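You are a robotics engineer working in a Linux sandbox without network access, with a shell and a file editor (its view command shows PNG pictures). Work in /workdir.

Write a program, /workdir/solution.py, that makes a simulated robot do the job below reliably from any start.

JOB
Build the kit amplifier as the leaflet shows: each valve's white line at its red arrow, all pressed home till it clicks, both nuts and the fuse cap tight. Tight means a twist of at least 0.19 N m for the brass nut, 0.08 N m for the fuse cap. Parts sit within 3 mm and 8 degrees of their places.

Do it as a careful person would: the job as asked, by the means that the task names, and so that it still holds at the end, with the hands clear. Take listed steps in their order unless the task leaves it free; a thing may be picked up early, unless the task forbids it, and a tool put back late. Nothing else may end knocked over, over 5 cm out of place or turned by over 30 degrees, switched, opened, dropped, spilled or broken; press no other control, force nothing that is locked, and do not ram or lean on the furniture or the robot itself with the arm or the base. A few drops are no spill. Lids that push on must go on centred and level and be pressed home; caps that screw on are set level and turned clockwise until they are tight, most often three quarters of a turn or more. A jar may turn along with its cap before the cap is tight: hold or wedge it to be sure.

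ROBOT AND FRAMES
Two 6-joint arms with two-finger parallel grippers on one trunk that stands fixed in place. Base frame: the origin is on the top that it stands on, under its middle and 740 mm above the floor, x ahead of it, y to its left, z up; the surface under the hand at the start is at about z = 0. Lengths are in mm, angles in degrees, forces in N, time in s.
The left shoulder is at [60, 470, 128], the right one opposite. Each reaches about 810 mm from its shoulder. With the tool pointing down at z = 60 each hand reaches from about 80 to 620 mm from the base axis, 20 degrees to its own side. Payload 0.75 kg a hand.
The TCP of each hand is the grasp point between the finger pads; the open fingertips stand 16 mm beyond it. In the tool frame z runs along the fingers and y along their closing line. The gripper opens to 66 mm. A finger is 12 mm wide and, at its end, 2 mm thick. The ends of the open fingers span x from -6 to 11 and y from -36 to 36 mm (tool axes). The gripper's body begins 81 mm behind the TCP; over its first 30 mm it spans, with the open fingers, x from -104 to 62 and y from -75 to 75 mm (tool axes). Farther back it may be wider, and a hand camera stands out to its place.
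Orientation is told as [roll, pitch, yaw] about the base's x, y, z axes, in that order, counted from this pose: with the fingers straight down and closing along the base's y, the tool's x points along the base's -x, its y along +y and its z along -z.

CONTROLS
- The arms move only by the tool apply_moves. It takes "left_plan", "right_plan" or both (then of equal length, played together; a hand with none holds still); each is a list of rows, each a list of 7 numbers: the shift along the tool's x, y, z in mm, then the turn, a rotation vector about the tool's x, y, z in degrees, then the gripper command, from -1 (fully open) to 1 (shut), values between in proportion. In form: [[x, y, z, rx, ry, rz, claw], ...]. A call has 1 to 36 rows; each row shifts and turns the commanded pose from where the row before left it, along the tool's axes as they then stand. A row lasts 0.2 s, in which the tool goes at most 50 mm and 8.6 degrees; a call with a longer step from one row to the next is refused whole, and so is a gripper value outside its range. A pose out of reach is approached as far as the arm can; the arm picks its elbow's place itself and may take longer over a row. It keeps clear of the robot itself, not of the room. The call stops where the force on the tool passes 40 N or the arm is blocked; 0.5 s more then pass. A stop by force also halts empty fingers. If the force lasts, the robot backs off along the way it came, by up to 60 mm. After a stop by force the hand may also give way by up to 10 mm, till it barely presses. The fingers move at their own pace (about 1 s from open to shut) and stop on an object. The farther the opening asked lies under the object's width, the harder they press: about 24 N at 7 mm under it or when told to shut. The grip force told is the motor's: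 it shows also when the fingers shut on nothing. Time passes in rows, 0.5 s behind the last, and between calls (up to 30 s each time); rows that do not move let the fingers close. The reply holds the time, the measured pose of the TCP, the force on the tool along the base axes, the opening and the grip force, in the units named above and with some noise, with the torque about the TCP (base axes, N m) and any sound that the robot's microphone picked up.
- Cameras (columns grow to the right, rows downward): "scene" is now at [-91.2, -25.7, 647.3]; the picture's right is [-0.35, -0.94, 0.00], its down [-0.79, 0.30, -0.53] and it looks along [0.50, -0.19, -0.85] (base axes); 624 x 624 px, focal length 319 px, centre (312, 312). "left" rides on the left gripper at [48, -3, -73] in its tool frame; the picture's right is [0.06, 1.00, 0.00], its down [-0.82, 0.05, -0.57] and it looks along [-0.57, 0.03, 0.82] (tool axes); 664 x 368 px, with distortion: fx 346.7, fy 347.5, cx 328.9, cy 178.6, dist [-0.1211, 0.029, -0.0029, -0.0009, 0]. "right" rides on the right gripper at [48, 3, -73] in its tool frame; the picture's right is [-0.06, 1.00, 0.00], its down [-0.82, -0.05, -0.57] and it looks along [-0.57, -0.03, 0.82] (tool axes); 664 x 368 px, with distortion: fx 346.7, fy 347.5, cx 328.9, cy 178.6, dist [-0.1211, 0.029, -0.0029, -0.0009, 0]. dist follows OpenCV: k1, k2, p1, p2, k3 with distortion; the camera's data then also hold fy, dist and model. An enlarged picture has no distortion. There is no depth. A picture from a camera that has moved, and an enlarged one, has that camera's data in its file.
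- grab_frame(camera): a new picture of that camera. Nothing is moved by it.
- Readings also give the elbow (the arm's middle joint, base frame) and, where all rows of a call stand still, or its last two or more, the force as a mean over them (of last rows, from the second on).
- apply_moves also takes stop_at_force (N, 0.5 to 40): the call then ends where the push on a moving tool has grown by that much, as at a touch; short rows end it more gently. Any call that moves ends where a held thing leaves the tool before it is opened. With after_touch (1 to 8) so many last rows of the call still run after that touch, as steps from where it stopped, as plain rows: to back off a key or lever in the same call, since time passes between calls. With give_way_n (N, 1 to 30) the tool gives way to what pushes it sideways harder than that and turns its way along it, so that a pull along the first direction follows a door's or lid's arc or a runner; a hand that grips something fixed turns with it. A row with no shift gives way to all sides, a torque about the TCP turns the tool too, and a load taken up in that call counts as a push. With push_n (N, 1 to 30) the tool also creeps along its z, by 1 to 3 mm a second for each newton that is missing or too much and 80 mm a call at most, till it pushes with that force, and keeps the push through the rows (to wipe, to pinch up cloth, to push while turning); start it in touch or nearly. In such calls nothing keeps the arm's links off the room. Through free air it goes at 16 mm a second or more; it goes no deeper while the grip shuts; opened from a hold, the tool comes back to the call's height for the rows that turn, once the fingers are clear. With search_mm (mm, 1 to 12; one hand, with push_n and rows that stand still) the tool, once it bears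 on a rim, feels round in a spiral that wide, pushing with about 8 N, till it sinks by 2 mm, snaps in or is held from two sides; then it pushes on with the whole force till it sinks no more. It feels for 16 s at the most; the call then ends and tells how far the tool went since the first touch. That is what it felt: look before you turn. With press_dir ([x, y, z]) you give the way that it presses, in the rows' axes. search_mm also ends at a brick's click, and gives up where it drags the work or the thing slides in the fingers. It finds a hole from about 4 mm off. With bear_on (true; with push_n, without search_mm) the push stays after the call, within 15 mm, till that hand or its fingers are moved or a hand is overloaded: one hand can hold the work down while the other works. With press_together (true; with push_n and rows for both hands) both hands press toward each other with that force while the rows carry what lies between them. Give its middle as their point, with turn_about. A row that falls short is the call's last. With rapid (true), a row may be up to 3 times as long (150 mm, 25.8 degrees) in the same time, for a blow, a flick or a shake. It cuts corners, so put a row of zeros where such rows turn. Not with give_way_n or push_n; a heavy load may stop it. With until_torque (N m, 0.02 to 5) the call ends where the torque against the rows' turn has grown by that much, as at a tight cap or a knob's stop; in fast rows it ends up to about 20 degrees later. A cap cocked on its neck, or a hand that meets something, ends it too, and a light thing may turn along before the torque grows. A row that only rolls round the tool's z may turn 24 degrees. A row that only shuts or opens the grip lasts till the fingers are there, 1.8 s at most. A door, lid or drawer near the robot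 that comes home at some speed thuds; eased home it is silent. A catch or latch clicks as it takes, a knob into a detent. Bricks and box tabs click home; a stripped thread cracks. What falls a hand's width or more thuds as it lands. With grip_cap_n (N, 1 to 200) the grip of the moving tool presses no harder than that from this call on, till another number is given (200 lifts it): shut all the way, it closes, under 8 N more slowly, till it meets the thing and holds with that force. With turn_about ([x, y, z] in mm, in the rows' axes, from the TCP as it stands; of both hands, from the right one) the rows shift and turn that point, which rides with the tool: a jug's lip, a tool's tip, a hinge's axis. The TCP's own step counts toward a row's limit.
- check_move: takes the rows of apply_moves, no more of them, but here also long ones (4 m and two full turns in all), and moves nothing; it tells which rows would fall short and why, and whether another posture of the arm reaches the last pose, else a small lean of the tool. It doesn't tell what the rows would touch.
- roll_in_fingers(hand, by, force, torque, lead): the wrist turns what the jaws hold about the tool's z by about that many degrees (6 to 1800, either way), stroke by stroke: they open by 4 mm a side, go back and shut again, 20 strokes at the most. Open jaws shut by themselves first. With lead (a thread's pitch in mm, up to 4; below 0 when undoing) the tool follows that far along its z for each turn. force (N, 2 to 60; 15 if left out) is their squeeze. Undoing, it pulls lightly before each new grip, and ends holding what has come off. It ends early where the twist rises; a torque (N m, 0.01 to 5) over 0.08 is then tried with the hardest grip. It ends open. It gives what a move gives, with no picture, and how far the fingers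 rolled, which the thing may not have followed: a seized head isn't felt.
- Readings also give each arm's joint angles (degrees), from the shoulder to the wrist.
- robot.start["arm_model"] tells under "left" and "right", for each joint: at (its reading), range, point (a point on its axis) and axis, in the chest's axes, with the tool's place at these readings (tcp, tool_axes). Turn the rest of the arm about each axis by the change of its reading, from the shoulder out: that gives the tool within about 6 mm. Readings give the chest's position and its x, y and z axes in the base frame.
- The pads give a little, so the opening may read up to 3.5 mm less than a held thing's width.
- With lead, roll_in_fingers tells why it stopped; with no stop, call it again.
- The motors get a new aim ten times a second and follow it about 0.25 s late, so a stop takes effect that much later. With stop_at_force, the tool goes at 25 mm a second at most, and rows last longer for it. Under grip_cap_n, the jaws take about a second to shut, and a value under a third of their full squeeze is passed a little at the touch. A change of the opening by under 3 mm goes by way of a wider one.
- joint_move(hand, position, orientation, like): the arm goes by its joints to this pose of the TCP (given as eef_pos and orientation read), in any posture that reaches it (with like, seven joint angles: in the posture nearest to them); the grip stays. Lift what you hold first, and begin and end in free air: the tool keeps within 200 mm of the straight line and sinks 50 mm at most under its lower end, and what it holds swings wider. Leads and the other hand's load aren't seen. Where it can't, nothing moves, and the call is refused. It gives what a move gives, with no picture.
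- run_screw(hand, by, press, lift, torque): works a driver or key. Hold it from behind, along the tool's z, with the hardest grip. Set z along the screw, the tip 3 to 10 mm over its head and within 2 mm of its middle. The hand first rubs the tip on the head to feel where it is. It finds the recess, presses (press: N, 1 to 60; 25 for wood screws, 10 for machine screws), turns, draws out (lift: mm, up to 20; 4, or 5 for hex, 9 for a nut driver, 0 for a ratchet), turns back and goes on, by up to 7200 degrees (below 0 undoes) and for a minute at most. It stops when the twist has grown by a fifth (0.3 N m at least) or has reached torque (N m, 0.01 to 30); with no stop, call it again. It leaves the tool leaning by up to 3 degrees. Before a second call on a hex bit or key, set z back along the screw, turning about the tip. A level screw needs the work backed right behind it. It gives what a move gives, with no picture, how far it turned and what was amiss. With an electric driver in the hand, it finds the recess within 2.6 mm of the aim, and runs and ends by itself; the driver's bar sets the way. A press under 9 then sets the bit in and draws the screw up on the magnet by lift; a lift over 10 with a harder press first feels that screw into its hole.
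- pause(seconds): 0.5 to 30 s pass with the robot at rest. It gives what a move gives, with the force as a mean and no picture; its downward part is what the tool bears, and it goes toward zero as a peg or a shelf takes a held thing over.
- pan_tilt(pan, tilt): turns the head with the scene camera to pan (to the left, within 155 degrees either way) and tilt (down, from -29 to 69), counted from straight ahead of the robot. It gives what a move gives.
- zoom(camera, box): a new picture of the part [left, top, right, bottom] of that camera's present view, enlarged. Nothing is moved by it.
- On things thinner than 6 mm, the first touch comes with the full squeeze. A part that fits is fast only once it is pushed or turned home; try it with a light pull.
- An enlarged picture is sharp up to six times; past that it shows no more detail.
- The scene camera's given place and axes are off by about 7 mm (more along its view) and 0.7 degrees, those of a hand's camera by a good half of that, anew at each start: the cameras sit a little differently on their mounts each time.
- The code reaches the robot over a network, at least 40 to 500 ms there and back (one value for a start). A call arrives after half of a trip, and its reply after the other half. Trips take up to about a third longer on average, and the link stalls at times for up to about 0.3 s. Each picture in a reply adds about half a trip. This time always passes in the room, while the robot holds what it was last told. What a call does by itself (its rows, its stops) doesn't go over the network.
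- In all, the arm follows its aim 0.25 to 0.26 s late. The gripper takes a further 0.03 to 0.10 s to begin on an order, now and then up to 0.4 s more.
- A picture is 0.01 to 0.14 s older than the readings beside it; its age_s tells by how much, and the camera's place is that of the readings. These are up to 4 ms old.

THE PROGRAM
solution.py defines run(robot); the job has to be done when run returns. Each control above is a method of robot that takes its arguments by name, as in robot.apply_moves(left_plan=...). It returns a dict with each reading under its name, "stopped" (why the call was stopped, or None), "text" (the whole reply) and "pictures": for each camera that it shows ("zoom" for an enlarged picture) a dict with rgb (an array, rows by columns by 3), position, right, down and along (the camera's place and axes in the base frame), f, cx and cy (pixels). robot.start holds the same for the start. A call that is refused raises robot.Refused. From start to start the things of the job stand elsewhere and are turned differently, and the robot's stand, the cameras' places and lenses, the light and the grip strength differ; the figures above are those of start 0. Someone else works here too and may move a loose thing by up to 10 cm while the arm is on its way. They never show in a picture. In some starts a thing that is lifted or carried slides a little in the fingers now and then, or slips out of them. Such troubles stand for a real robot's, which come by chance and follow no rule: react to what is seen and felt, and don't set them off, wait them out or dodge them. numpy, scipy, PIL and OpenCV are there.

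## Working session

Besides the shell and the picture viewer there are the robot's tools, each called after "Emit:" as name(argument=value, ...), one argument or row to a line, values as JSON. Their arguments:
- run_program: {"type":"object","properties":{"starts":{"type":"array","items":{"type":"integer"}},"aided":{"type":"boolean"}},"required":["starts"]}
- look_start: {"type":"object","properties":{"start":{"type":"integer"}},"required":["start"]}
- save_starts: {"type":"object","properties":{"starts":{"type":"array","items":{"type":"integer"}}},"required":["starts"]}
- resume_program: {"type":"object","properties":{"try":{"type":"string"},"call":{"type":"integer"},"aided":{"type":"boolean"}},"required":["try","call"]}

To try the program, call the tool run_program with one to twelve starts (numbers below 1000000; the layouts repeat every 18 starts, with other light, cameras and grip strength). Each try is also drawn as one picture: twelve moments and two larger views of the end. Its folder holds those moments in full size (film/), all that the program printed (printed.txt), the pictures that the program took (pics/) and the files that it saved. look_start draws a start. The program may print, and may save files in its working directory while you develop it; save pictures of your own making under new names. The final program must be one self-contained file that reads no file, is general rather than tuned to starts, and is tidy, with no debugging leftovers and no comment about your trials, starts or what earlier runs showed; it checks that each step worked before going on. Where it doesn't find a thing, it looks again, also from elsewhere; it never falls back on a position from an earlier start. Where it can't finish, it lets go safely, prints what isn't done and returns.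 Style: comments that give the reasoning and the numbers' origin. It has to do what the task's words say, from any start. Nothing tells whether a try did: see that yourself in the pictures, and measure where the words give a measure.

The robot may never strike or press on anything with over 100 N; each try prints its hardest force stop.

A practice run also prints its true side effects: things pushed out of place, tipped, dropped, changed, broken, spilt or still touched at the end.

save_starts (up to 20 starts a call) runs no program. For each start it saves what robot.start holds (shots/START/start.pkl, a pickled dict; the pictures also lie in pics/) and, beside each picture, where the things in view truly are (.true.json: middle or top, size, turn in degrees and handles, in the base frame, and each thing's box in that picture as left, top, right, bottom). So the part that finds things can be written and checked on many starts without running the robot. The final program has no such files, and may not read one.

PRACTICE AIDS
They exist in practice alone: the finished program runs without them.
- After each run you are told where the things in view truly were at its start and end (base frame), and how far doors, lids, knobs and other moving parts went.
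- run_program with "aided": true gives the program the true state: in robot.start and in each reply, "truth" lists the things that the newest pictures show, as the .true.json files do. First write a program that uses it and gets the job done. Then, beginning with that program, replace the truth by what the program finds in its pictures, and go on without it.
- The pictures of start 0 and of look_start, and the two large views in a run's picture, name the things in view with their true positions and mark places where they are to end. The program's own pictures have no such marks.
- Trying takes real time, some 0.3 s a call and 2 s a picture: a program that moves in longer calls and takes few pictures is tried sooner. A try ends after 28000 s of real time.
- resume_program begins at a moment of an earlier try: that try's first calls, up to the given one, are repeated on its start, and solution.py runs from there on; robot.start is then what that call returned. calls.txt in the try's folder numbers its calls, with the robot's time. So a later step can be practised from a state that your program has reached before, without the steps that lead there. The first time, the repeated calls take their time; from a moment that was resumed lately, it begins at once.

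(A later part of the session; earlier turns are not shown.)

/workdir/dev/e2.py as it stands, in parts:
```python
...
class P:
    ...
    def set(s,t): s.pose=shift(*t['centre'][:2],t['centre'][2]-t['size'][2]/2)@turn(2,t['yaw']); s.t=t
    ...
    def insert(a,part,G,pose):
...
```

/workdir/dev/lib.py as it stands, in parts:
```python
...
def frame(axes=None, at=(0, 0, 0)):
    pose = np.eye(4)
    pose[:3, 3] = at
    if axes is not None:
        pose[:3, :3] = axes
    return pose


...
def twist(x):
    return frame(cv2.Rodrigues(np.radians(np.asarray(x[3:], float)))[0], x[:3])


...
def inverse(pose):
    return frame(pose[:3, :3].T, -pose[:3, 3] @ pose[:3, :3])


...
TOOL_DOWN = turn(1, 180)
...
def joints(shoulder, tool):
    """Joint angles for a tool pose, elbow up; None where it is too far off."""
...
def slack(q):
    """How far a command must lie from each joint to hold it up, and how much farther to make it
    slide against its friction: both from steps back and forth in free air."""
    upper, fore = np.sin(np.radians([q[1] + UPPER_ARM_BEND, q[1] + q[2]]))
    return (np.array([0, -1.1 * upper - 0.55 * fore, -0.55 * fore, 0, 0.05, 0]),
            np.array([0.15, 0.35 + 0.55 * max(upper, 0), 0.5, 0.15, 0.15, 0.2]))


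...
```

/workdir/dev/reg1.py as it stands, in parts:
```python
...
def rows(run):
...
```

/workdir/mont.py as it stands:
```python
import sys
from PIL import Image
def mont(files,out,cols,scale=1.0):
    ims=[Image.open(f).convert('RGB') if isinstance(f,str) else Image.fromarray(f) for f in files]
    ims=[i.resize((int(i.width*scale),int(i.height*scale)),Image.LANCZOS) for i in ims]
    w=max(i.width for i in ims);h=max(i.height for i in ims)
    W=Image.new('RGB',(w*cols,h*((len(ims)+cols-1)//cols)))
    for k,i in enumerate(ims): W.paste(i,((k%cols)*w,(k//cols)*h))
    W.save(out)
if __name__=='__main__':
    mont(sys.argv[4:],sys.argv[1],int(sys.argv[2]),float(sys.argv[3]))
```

```bash
cd /workdir
cat > tmp/q.py <<'E'
import sys,pickle; sys.path.insert(0,'dev')
from lib import *
np.set_printoptions(precision=2, suppress=True, linewidth=200,formatter={'float':lambda v:'%5.2f'%v})
def seqs(run):
    log=pickle.load(open(run+'/calls.pkl','rb')); prev={}
    for e in log:
        r=e['r']
        if 'left_eef_pos' not in r: continue
        for n,s in(('left',1),('right',-1)):
            sh=np.array([60,470*s,128.]); st=frame(Rotation.from_euler('xyz',r[n+'_orientation'],degrees=True).as_matrix(),r[n+'_eef_pos'])@TOOL_DOWN
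            q=joints(sh,st); rows=e['kw'].get(n+'_plan')
            if rows and len(rows)==3 and len(e['kw'])==1 and e['cmd'][n][1] and prev.get(n) is not None:
                c=e['cmd'][n][0]; rest=joints(sh,c); lead=joints(sh,c@inverse(twist(rows[2][:6])))
                yield e['n'],n,prev[n],q,lead,rest
            prev[n]=q
if __name__=='__main__':
  last=0
  for k,n,q0,q,lead,rest in seqs('runs/009_start10'):
    if k<260:
        if k!=last+1: print(n,q0.round())
        last=k; sg,bd=slack(q0); print(k,'lead-q0-sag',lead-q0-sg,' moved',q-q0,' rest-q-sag',rest-q-sg)
E
OPENBLAS_NUM_THREADS=1 python3 tmp/q.py | head -60
```

```text
left [-36.00 10.00 106.00 -1.00 61.00  4.00]
38 lead-q0-sag [ 0.22  2.13  1.47 -0.41 -2.79  0.54]  moved [ 0.04  1.54  0.90 -0.27 -2.73  0.10]  rest-q-sag [ 0.05  0.02  0.06  0.01  0.09  0.24]
left [-36.00 14.00 110.00 -1.00 54.00  4.00]
40 lead-q0-sag [ 0.25  0.47 -0.74 -0.27 -0.27  0.60]  moved [-0.04 -0.03 -0.17  0.10 -0.20 -0.09]  rest-q-sag [ 0.16  0.10 -0.07 -0.23  0.07  0.50]
left [-56.00 38.00 47.00 -1.00 92.00 -2.00]
49 lead-q0-sag [-0.30 -1.12  1.40 -0.25 -1.29 -0.26]  moved [-0.03 -0.61  1.91 -0.08 -1.71 -0.01]  rest-q-sag [-0.12  0.26 -1.01 -0.04  0.57 -0.06]
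50 lead-q0-sag [-0.35  1.13 -1.98 -0.01  1.02 -0.35]  moved [-0.01  0.08 -0.19 -0.02  0.81 -0.13]  rest-q-sag [-0.19  0.29 -1.28 -0.01  0.06 -0.02]
51 lead-q0-sag [-0.41  1.12 -2.15  0.08 -0.19 -0.21]  moved [-0.10  0.29 -0.48  0.03 -0.31 -0.19]  rest-q-sag [-0.17  0.07 -1.17 -0.02  0.27  0.14]
52 lead-q0-sag [-0.29 -0.74 -1.76 -0.01  0.46  0.40]  moved [-0.18  0.03 -0.44  0.03 -0.19  0.02]  rest-q-sag [-0.01 -0.02 -0.82 -0.04  0.51  0.18]
53 lead-q0-sag [ 0.20 -0.87 -0.23 -0.11  0.81  0.42]  moved [ 0.00  0.02  0.31  0.05  0.48  0.29]  rest-q-sag [ 0.06 -0.13 -1.03 -0.11  0.18 -0.06]
54 lead-q0-sag [ 0.27 -0.98 -1.58 -0.27 -0.06 -0.35]  moved [ 0.02  0.02 -0.76 -0.06 -0.07 -0.18]  rest-q-sag [ 0.11 -0.24 -0.34 -0.09  0.15  0.03]
left [-19.00 -7.00 137.00 -1.00 47.00 -7.00]
67 lead-q0-sag [-0.06 -0.64  1.09 -0.45 -0.49  0.19]  moved [-0.02  0.04  0.41 -0.31 -0.27  0.20]  rest-q-sag [-0.01 -0.28  0.18  0.01 -0.07 -0.11]
68 lead-q0-sag [ 0.00 -0.77  0.99  0.24 -0.29 -0.39]  moved [-0.00 -0.16  0.50  0.26 -0.22 -0.28]  rest-q-sag [-0.01 -0.22 -0.01 -0.17  0.08  0.08]
69 lead-q0-sag [ 0.01 -0.41  0.54 -0.36  0.25  0.33]  moved [ 0.11  0.00  0.02 -0.42  0.75  0.59]  rest-q-sag [-0.12 -0.25  0.03  0.20 -0.63 -0.45]
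70 lead-q0-sag [-0.31 -0.45  0.55  0.52 -1.11 -0.89]  moved [-0.06 -0.01  0.01  0.44 -0.87 -0.54]  rest-q-sag [-0.11 -0.25  0.07 -0.07 -0.09 -0.15]
71 lead-q0-sag [-0.24 -0.41  0.58 -0.27  0.16  0.05]  moved [ 0.02 -0.04  0.06 -0.32  0.25  0.03]  rest-q-sag [-0.16 -0.22  0.05  0.19 -0.23 -0.14]
right [80.00 28.00 79.00  2.00 75.00 -6.00]
84 lead-q0-sag [-0.28  2.00  1.99  0.24 -3.04 -0.20]  moved [-0.17  0.90  1.97 -0.06 -2.98 -0.05]  rest-q-sag [ 0.03  0.39 -0.49  0.16  0.09 -0.00]
right [80.00 31.00 82.00  2.00 68.00 -6.00]
86 lead-q0-sag [ 0.10  0.95  0.87  0.27 -0.61 -0.21]  moved [-0.01 -0.01  0.66  0.08 -0.33 -0.05]  rest-q-sag [ 0.05  0.25 -0.29  0.05 -0.13 -0.02]
87 lead-q0-sag [ 0.14  1.05 -1.00  0.08 -0.06 -0.02]  moved [ 0.02  0.07 -0.50 -0.01  0.43  0.04]  rest-q-sag [ 0.04  0.26  0.00  0.06 -0.54 -0.07]
88 lead-q0-sag [ 0.07  0.99  0.50  0.10 -0.90 -0.21]  moved [ 0.01  0.18  0.21 -0.20 -0.50 -0.03]  rest-q-sag [ 0.03  0.14 -0.16  0.27 -0.24 -0.06]
89 lead-q0-sag [ 0.02 -0.50 -0.70  0.53 -0.06 -0.11]  moved [-0.04  0.03 -0.41  0.28 -0.20 -0.05]  rest-q-sag [ 0.07  0.07  0.20  0.09  0.00 -0.01]
90 lead-q0-sag [ 0.16 -0.66  0.84 -0.07  0.30  0.12]  moved [ 0.04 -0.25  0.69 -0.29  0.23  0.16]  rest-q-sag [ 0.05  0.27 -0.34  0.35 -0.09 -0.15]
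right [45.00  6.00 99.00  2.00 77.00 -4.00]
96 lead-q0-sag [-0.05  0.34 -0.93 -0.15 -0.81  0.29]  moved [ 0.02  0.02 -0.38 -0.06 -0.35  0.02]  rest-q-sag [-0.01  0.14 -0.05  0.05 -0.31  0.08]
97 lead-q0-sag [-0.14  0.13  0.35 -0.05 -0.29  0.28]  moved [ 0.01 -0.03  0.22 -0.02  0.11  0.11]  rest-q-sag [-0.04  0.16 -0.24  0.04 -0.41  0.00]
98 lead-q0-sag [-0.18  0.38 -0.81 -0.01 -0.60 -0.15]  moved [-0.02  0.14 -0.25  0.03 -0.39 -0.04]  rest-q-sag [-0.05  0.03 -0.06  0.00 -0.08  0.02]
99 lead-q0-sag [-0.14 -0.52  0.45 -0.12  0.22  0.02]  moved [ 0.02 -0.01  0.26 -0.02  0.15  0.03]  rest-q-sag [-0.09 -0.01 -0.27  0.00 -0.09 -0.01]
100 lead-q0-sag [-0.22 -0.56 -0.85 -0.07  0.13 -0.12]  moved [-0.01 -0.01 -0.02 -0.12  0.23  0.03]  rest-q-sag [-0.11 -0.05 -0.33  0.11 -0.25 -0.05]
left [-82.00  7.00 114.00 -1.00 57.00 -5.00]
112 lead-q0-sag [ 0.35  1.91  1.53  0.31 -2.96  0.48]  moved [ 0.02  1.52  0.96  0.33 -2.44  0.06]  rest-q-sag [ 0.19 -0.14  0.08 -0.16 -0.37  0.22]
left [-82.00 12.00 118.00 -1.00 48.00 -5.00]
114 lead-q0-sag [ 0.53  0.68 -1.11  0.09  0.38  0.56]  moved [ 0.01  0.04 -0.18  0.00  0.04  0.21]  rest-q-sag [ 0.37  0.07 -0.43  0.03  0.19  0.16]
115 lead-q0-sag [ 0.68  0.73 -1.05  0.11  0.46  0.43]  moved [ 0.29  0.12 -0.22 -0.06  0.50  0.43]  rest-q-sag [ 0.23  0.05 -0.33  0.10 -0.19 -0.20]
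116 lead-q0-sag [ 0.27  0.58 -0.48  0.28 -0.48 -0.53]  moved [ 0.05 -0.01  0.00 -0.23 -0.31  0.12]  rest-q-sag [ 0.18  0.10 -0.34  0.38 -0.02 -0.45]
left [-56.00 38.00 52.00 -1.00 88.00 -3.00]
126 lead-q0-sag [-0.15  0.57 -1.98 -0.24  0.89  0.35]  moved [ 0.03  0.03 -0.20 -0.22  0.36  0.23]  rest-q-sag [-0.04  0.05 -1.28  0.12  0.38 -0.08]
127 lead-q0-sag [-0.28  0.19 -2.07  0.32  0.62 -0.31]  moved [-0.07 -0.05 -0.77  0.15 -0.08 -0.17]  rest-q-sag [-0.06  0.10 -0.80  0.03  0.55  0.05]
128 lead-q0-sag [-0.26  0.71 -0.20 -0.06  0.83  0.26]  moved [-0.07 -0.03  0.63 -0.03 -0.00 -0.07]  rest-q-sag [-0.05  0.17 -1.33  0.04  0.68  0.15]
129 lead-q0-sag [-0.17  0.91 -1.94  0.02  0.96  0.42]  moved [-0.00 -0.02 -0.37 -0.02  0.79  0.09]  rest-q-sag [-0.07  0.23 -1.07  0.06  0.01  0.14]
130 lead-q0-sag [-0.20  1.03 -1.48  0.10 -0.40  0.32]  moved [ 0.00  0.07 -0.20  0.02 -0.28  0.01]  rest-q-sag [-0.10  0.22 -0.88  0.05  0.02  0.16]
left [-101.00 -1.00 123.00 -1.00 55.00  7.00]
147 lead-q0-sag [ 0.20  2.22  1.66 -0.33 -3.14 -0.29]  moved [-0.06  1.75  1.03 -0.02 -2.88 -0.22]  rest-q-sag [ 0.12  0.01  0.13 -0.16 -0.11  0.13]
left [-101.00  5.00 127.00 -1.00 46.00  7.00]
149 lead-q0-sag [ 0.28 -0.48  0.98 -0.55 -0.43  0.01]  moved [-0.04 -0.01  0.37 -0.27 -0.34 -0.05]  rest-q-sag [ 0.18  0.01  0.11 -0.13  0.06  0.13]
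150 lead-q0-sag [ 0.41 -0.53  0.91 -0.22 -0.03  0.23]  moved [ 0.11 -0.12  0.51  0.03 -0.20 -0.00]  rest-q-sag [ 0.14  0.07 -0.10 -0.17  0.24  0.14]
151 lead-q0-sag [ 0.27  0.09  0.41 -0.31  0.47  0.25]  moved [ 0.17 -0.07  0.10 -0.03  0.68 -0.01]  rest-q-sag [-0.01  0.13 -0.15 -0.17 -0.35  0.17]
152 lead-q0-sag [-0.21  0.59 -0.15 -0.26 -0.76  0.31]  moved [ 0.03  0.02 -0.05 -0.00 -0.77  0.23]  rest-q-sag [-0.09  0.15 -0.10 -0.19  0.16 -0.04]
153 lead-q0-sag [-0.32  0.52  0.28 -0.26  0.44 -0.34]  moved [-0.21  0.03  0.02 -0.32  0.48  0.01]  rest-q-sag [ 0.04  0.14 -0.09  0.13 -0.19 -0.15]
left [-82.00 31.00 85.00 -1.00 62.00 -6.00]
159 lead-q0-sag [-0.38 -0.50  0.53  0.07 -0.64 -0.24]  moved [-0.13 -0.05  0.06  0.17 -0.39 -0.20]  rest-q-sag [-0.10  0.09 -0.00 -0.23 -0.10  0.13]
right [80.00 27.00 83.00  2.00 71.00 -7.00]
167 lead-q0-sag [-0.36  1.57  1.94  0.26 -2.37 -0.31]  moved [-0.11  0.82  1.38  0.20 -1.88 -0.25]  rest-q-sag [-0.10  0.04  0.06 -0.08 -0.35  0.13]
right [45.00  7.00 100.00  2.00 74.00 -4.00]
174 lead-q0-sag [-0.30  0.80  0.06 -0.31 -0.48  0.22]  moved [ 0.03  0.03  0.07 -0.29 -0.32  0.20]  rest-q-sag [-0.20  0.25 -0.22  0.13 -0.01 -0.12]
175 lead-q0-sag [-0.40  0.83 -0.53  0.36  0.24 -0.39]  moved [ 0.02  0.07 -0.07  0.20  0.21  0.07]  rest-q-sag [-0.28  0.24 -0.17  0.02 -0.12 -0.27]
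176 lead-q0-sag [-0.48  0.67  0.08 -0.05 -0.13 -0.58]  moved [-0.16  0.17 -0.01 -0.12  0.04 -0.13]  rest-q-sag [-0.17  0.10 -0.14  0.12 -0.16 -0.25]
177 lead-q0-sag [-0.07 -0.45  0.15  0.31 -0.27 -0.48]  moved [-0.01 -0.03  0.00  0.30  0.06 -0.50]  rest-q-sag [-0.14  0.08 -0.13 -0.13 -0.24  0.20]Exception ignored on flushing sys.stdout:
BrokenPipeError: [Errno 32] Broken pipe
```

```bash
cd /workdir; python3 - <<'E'
import pickle
from mont import mont
ims=[];seen=set()
for s in (14,10,13):
    for p in pickle.load(open(f'runs/009_start{s}/pics.pkl','rb')):
        if p['tag']=='hover' and p['cam']!='scene' and p['note'][0] not in seen: seen.add(p['note'][0]); ims.append(p['p']['rgb'])
seen=set()
for p in pickle.load(open(f'runs/009_start10/pics.pkl','rb')):
    if p['tag']=='pre' and p['note'][0] in('rectifier valve','small valve','brass nut','pointer knob','fuse') and p['note'][0] not in seen: seen.add(p['note'][0]); ims.append(p['p']['rgb'])
mont(ims,'tmp/a.png',3,0.9)
E
```

```text
(no output)
```

View /workdir/tmp/a.png

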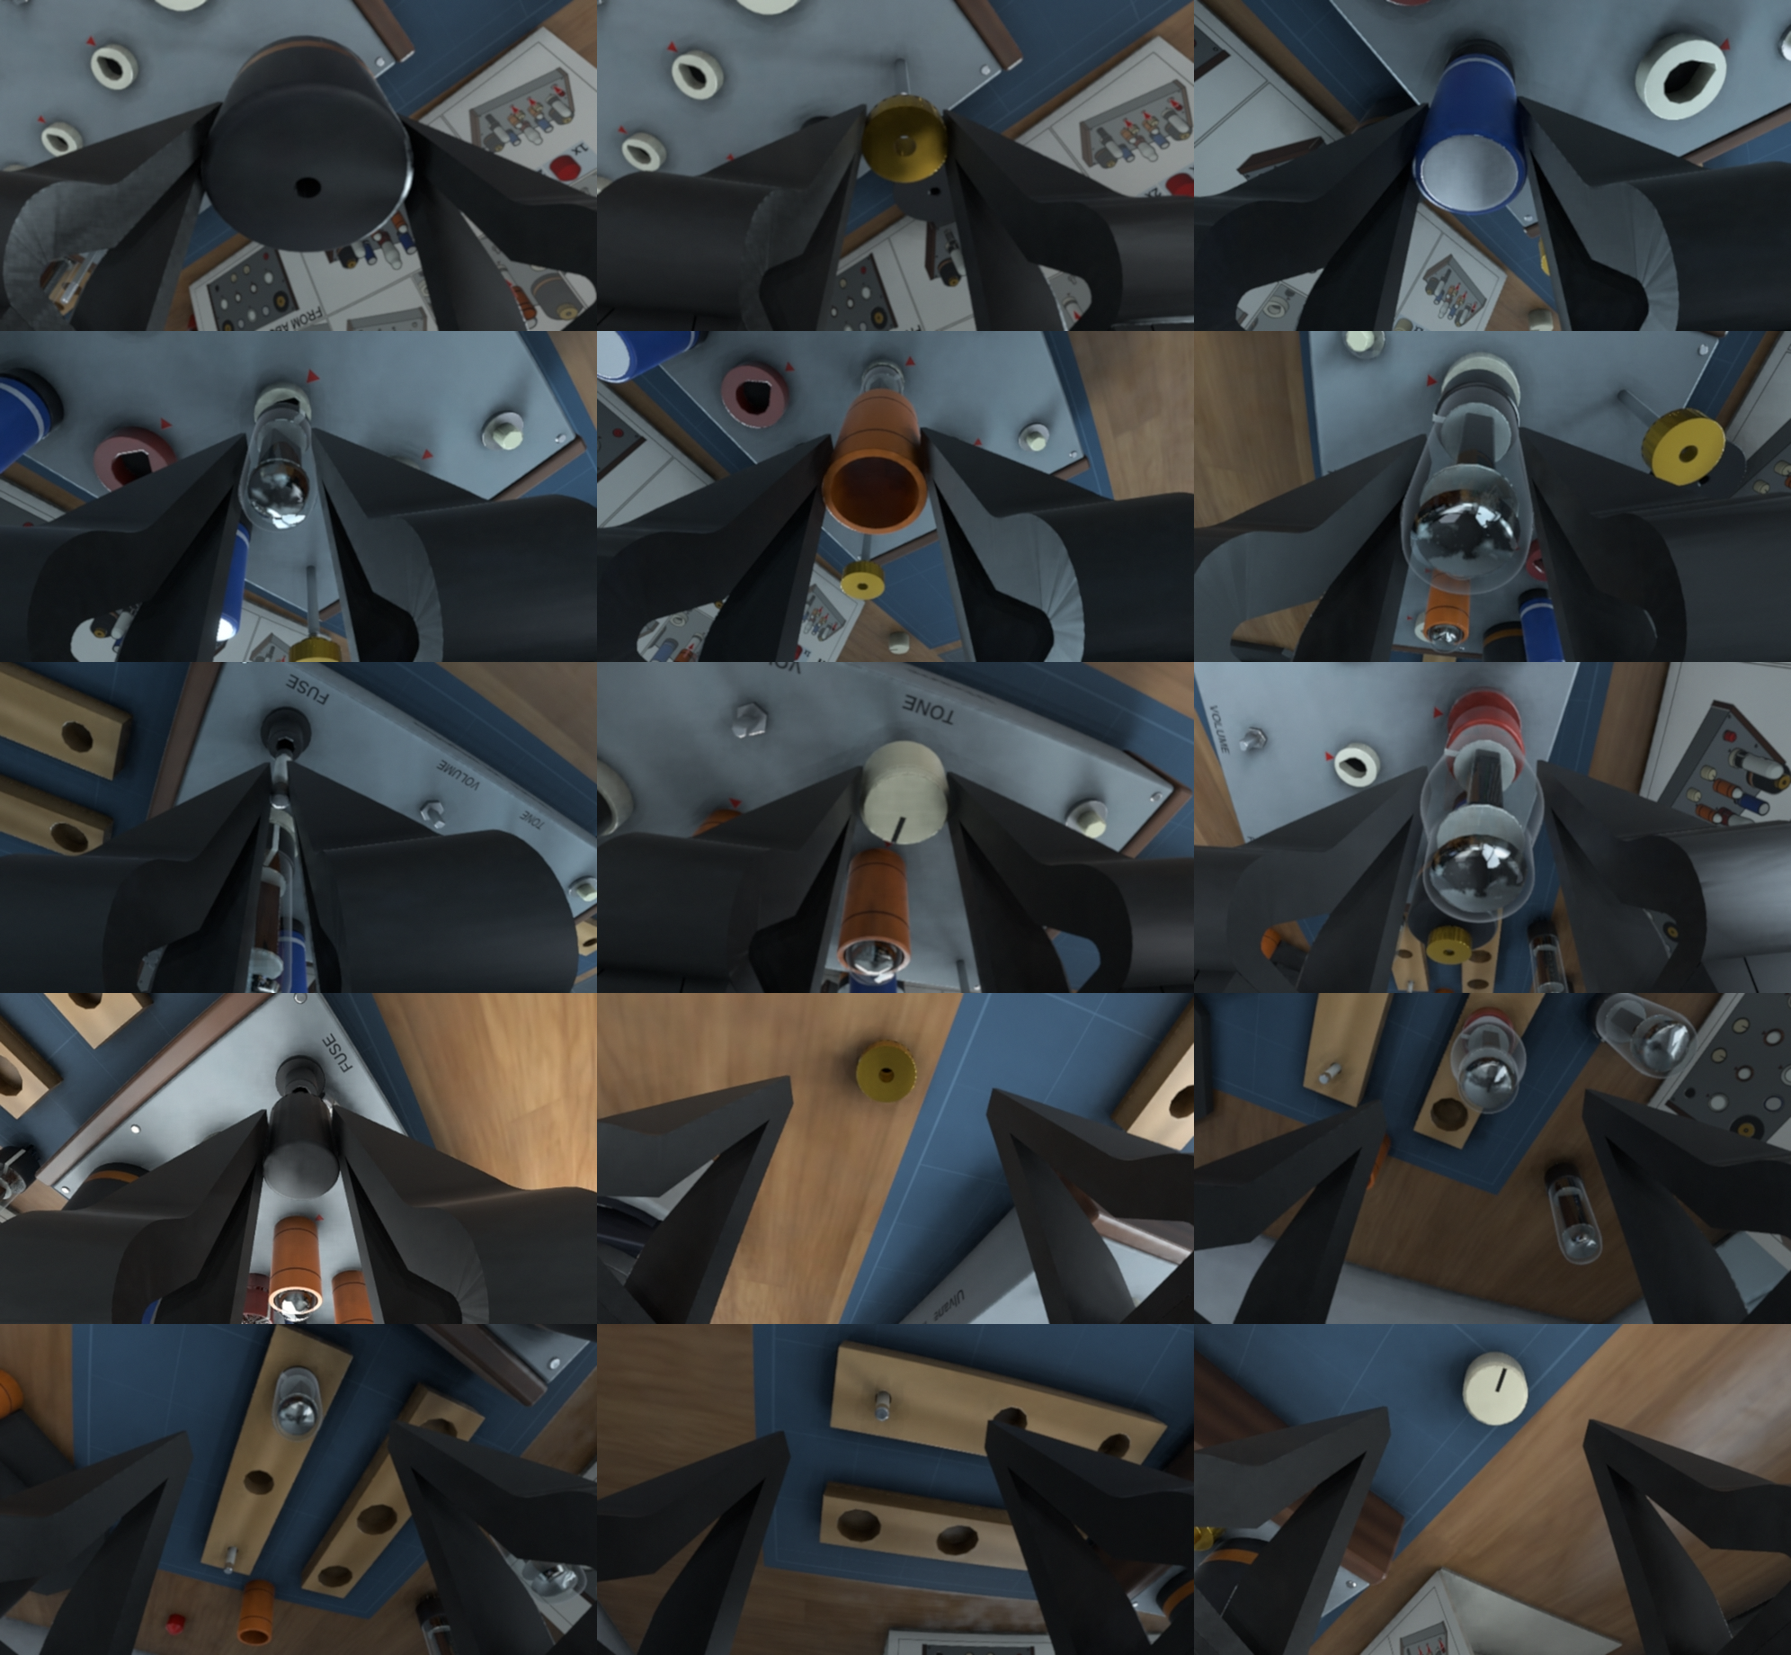

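```bash
cd /workdir && ls -la . src dev runs && wc -l src/* dev/*.py
```

```text
.:
total 104
drwxr-xr-x  9 agent agent  4096 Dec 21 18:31 .
drwxr-xr-x 22 root  root   4096 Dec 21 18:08 ..
-rw-r--r--  1 agent agent   284 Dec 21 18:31 build.py
drwxr-xr-x  2 agent agent  4096 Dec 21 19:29 dev
-rw-r--r--  1 agent agent   556 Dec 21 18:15 mont.py
drwxr-xr-x  2 agent agent  4096 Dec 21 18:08 pics
drwxr-xr-x 20 agent agent  4096 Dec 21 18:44 runs
drwxr-xr-x 20 agent agent  4096 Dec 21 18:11 shots
-rw-r--r--  1 agent agent 49561 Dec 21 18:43 solution.py
drwxr-xr-x  2 agent agent  4096 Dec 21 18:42 src
drwxr-xr-x  3 agent agent  4096 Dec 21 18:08 start0
drwxr-xr-x  2 agent agent  4096 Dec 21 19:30 tmp

dev:
total 120
drwxr-xr-x 2 agent agent  4096 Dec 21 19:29 .
drwxr-xr-x 9 agent agent  4096 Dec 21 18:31 ..
-rw-r--r-- 1 agent agent  6026 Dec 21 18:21 ba0.py
-rw-r--r-- 1 agent agent  1341 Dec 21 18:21 ba1.py
-rw-r--r-- 1 agent agent  1793 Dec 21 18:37 ba2.py
-rw-r--r-- 1 agent agent  1140 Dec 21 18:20 cam0.py
-rw-r--r-- 1 agent agent   736 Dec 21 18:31 e1.py
-rw-r--r-- 1 agent agent 10185 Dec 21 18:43 e2.py
-rw-r--r-- 1 agent agent  3770 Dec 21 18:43 e_base.py
-rw-r--r-- 1 agent agent  1078 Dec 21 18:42 hooks.py
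-rw-r--r-- 1 agent agent  1504 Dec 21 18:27 kin0.py
-rw-r--r-- 1 agent agent  1362 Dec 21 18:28 kin1.py
-rw-r--r-- 1 agent agent 34507 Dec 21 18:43 lib.py
-rw-r--r-- 1 agent agent  1713 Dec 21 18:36 reg1.py
-rw-r--r-- 1 agent agent  1360 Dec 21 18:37 reg2.py
-rw-r--r-- 1 agent agent   374 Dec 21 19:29 show.sh
-rw-r--r-- 1 agent agent   569 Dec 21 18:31 t1.py
-rw-r--r-- 1 agent agent    13 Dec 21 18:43 v.py
-rw-r--r-- 1 agent agent  1920 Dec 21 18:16 x0.py

runs:
total 80
drwxr-xr-x 20 agent agent 4096 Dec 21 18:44 .
drwxr-xr-x  9 agent agent 4096 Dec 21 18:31 ..
drwxr-xr-x  4 agent agent 4096 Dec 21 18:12 002_start0
drwxr-xr-x  4 agent agent 4096 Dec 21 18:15 003_start0
drwxr-xr-x  4 agent agent 4096 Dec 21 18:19 004_start4
drwxr-xr-x  4 agent agent 4096 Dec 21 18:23 005_start0
drwxr-xr-x  4 agent agent 4096 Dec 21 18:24 005_start1
drwxr-xr-x  4 agent agent 4096 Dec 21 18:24 005_start2
drwxr-xr-x  4 agent agent 4096 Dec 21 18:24 005_start3
drwxr-xr-x  4 agent agent 4096 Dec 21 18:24 005_start4
drwxr-xr-x  4 agent agent 4096 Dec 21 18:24 005_start5
drwxr-xr-x  4 agent agent 4096 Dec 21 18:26 006_start12
drwxr-xr-x  4 agent agent 4096 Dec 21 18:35 007_start16
drwxr-xr-x  4 agent agent 4096 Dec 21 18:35 007_start6
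drwxr-xr-x  4 agent agent 4096 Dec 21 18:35 007_start7
drwxr-xr-x  3 agent agent 4096 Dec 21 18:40 008_start13
drwxr-xr-x  4 agent agent 4096 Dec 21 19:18 009_start10
drwxr-xr-x  4 agent agent 4096 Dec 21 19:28 009_start13
drwxr-xr-x  4 agent agent 4096 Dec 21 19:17 009_start14
drwxr-xr-x  4 agent agent 4096 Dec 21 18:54 009_start9

src:
total 52
drwxr-xr-x 2 agent agent  4096 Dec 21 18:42 .
drwxr-xr-x 9 agent agent  4096 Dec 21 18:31 ..
-rw-r--r-- 1 agent agent  1972 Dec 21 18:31 10_geometry.py
-rw-r--r-- 1 agent agent 10884 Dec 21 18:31 20_edges.py
-rw-r--r-- 1 agent agent  4237 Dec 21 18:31 30_chassis.py
-rw-r--r-- 1 agent agent 13327 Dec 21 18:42 40_arm.py
-rw-r--r-- 1 agent agent  4087 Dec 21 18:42 50_room.py
    87 src/10_geometry.py
   219 src/20_edges.py
    84 src/30_chassis.py
   279 src/40_arm.py
    94 src/50_room.py
    94 dev/ba0.py
    24 dev/ba1.py
    28 dev/ba2.py
    21 dev/cam0.py
    15 dev/e1.py
   138 dev/e2.py
    57 dev/e_base.py
    16 dev/hooks.py
    25 dev/kin0.py
    29 dev/kin1.py
   763 dev/lib.py
    32 dev/reg1.py
    27 dev/reg2.py
     9 dev/t1.py
     1 dev/v.py
    32 dev/x0.py
  2074 total
```

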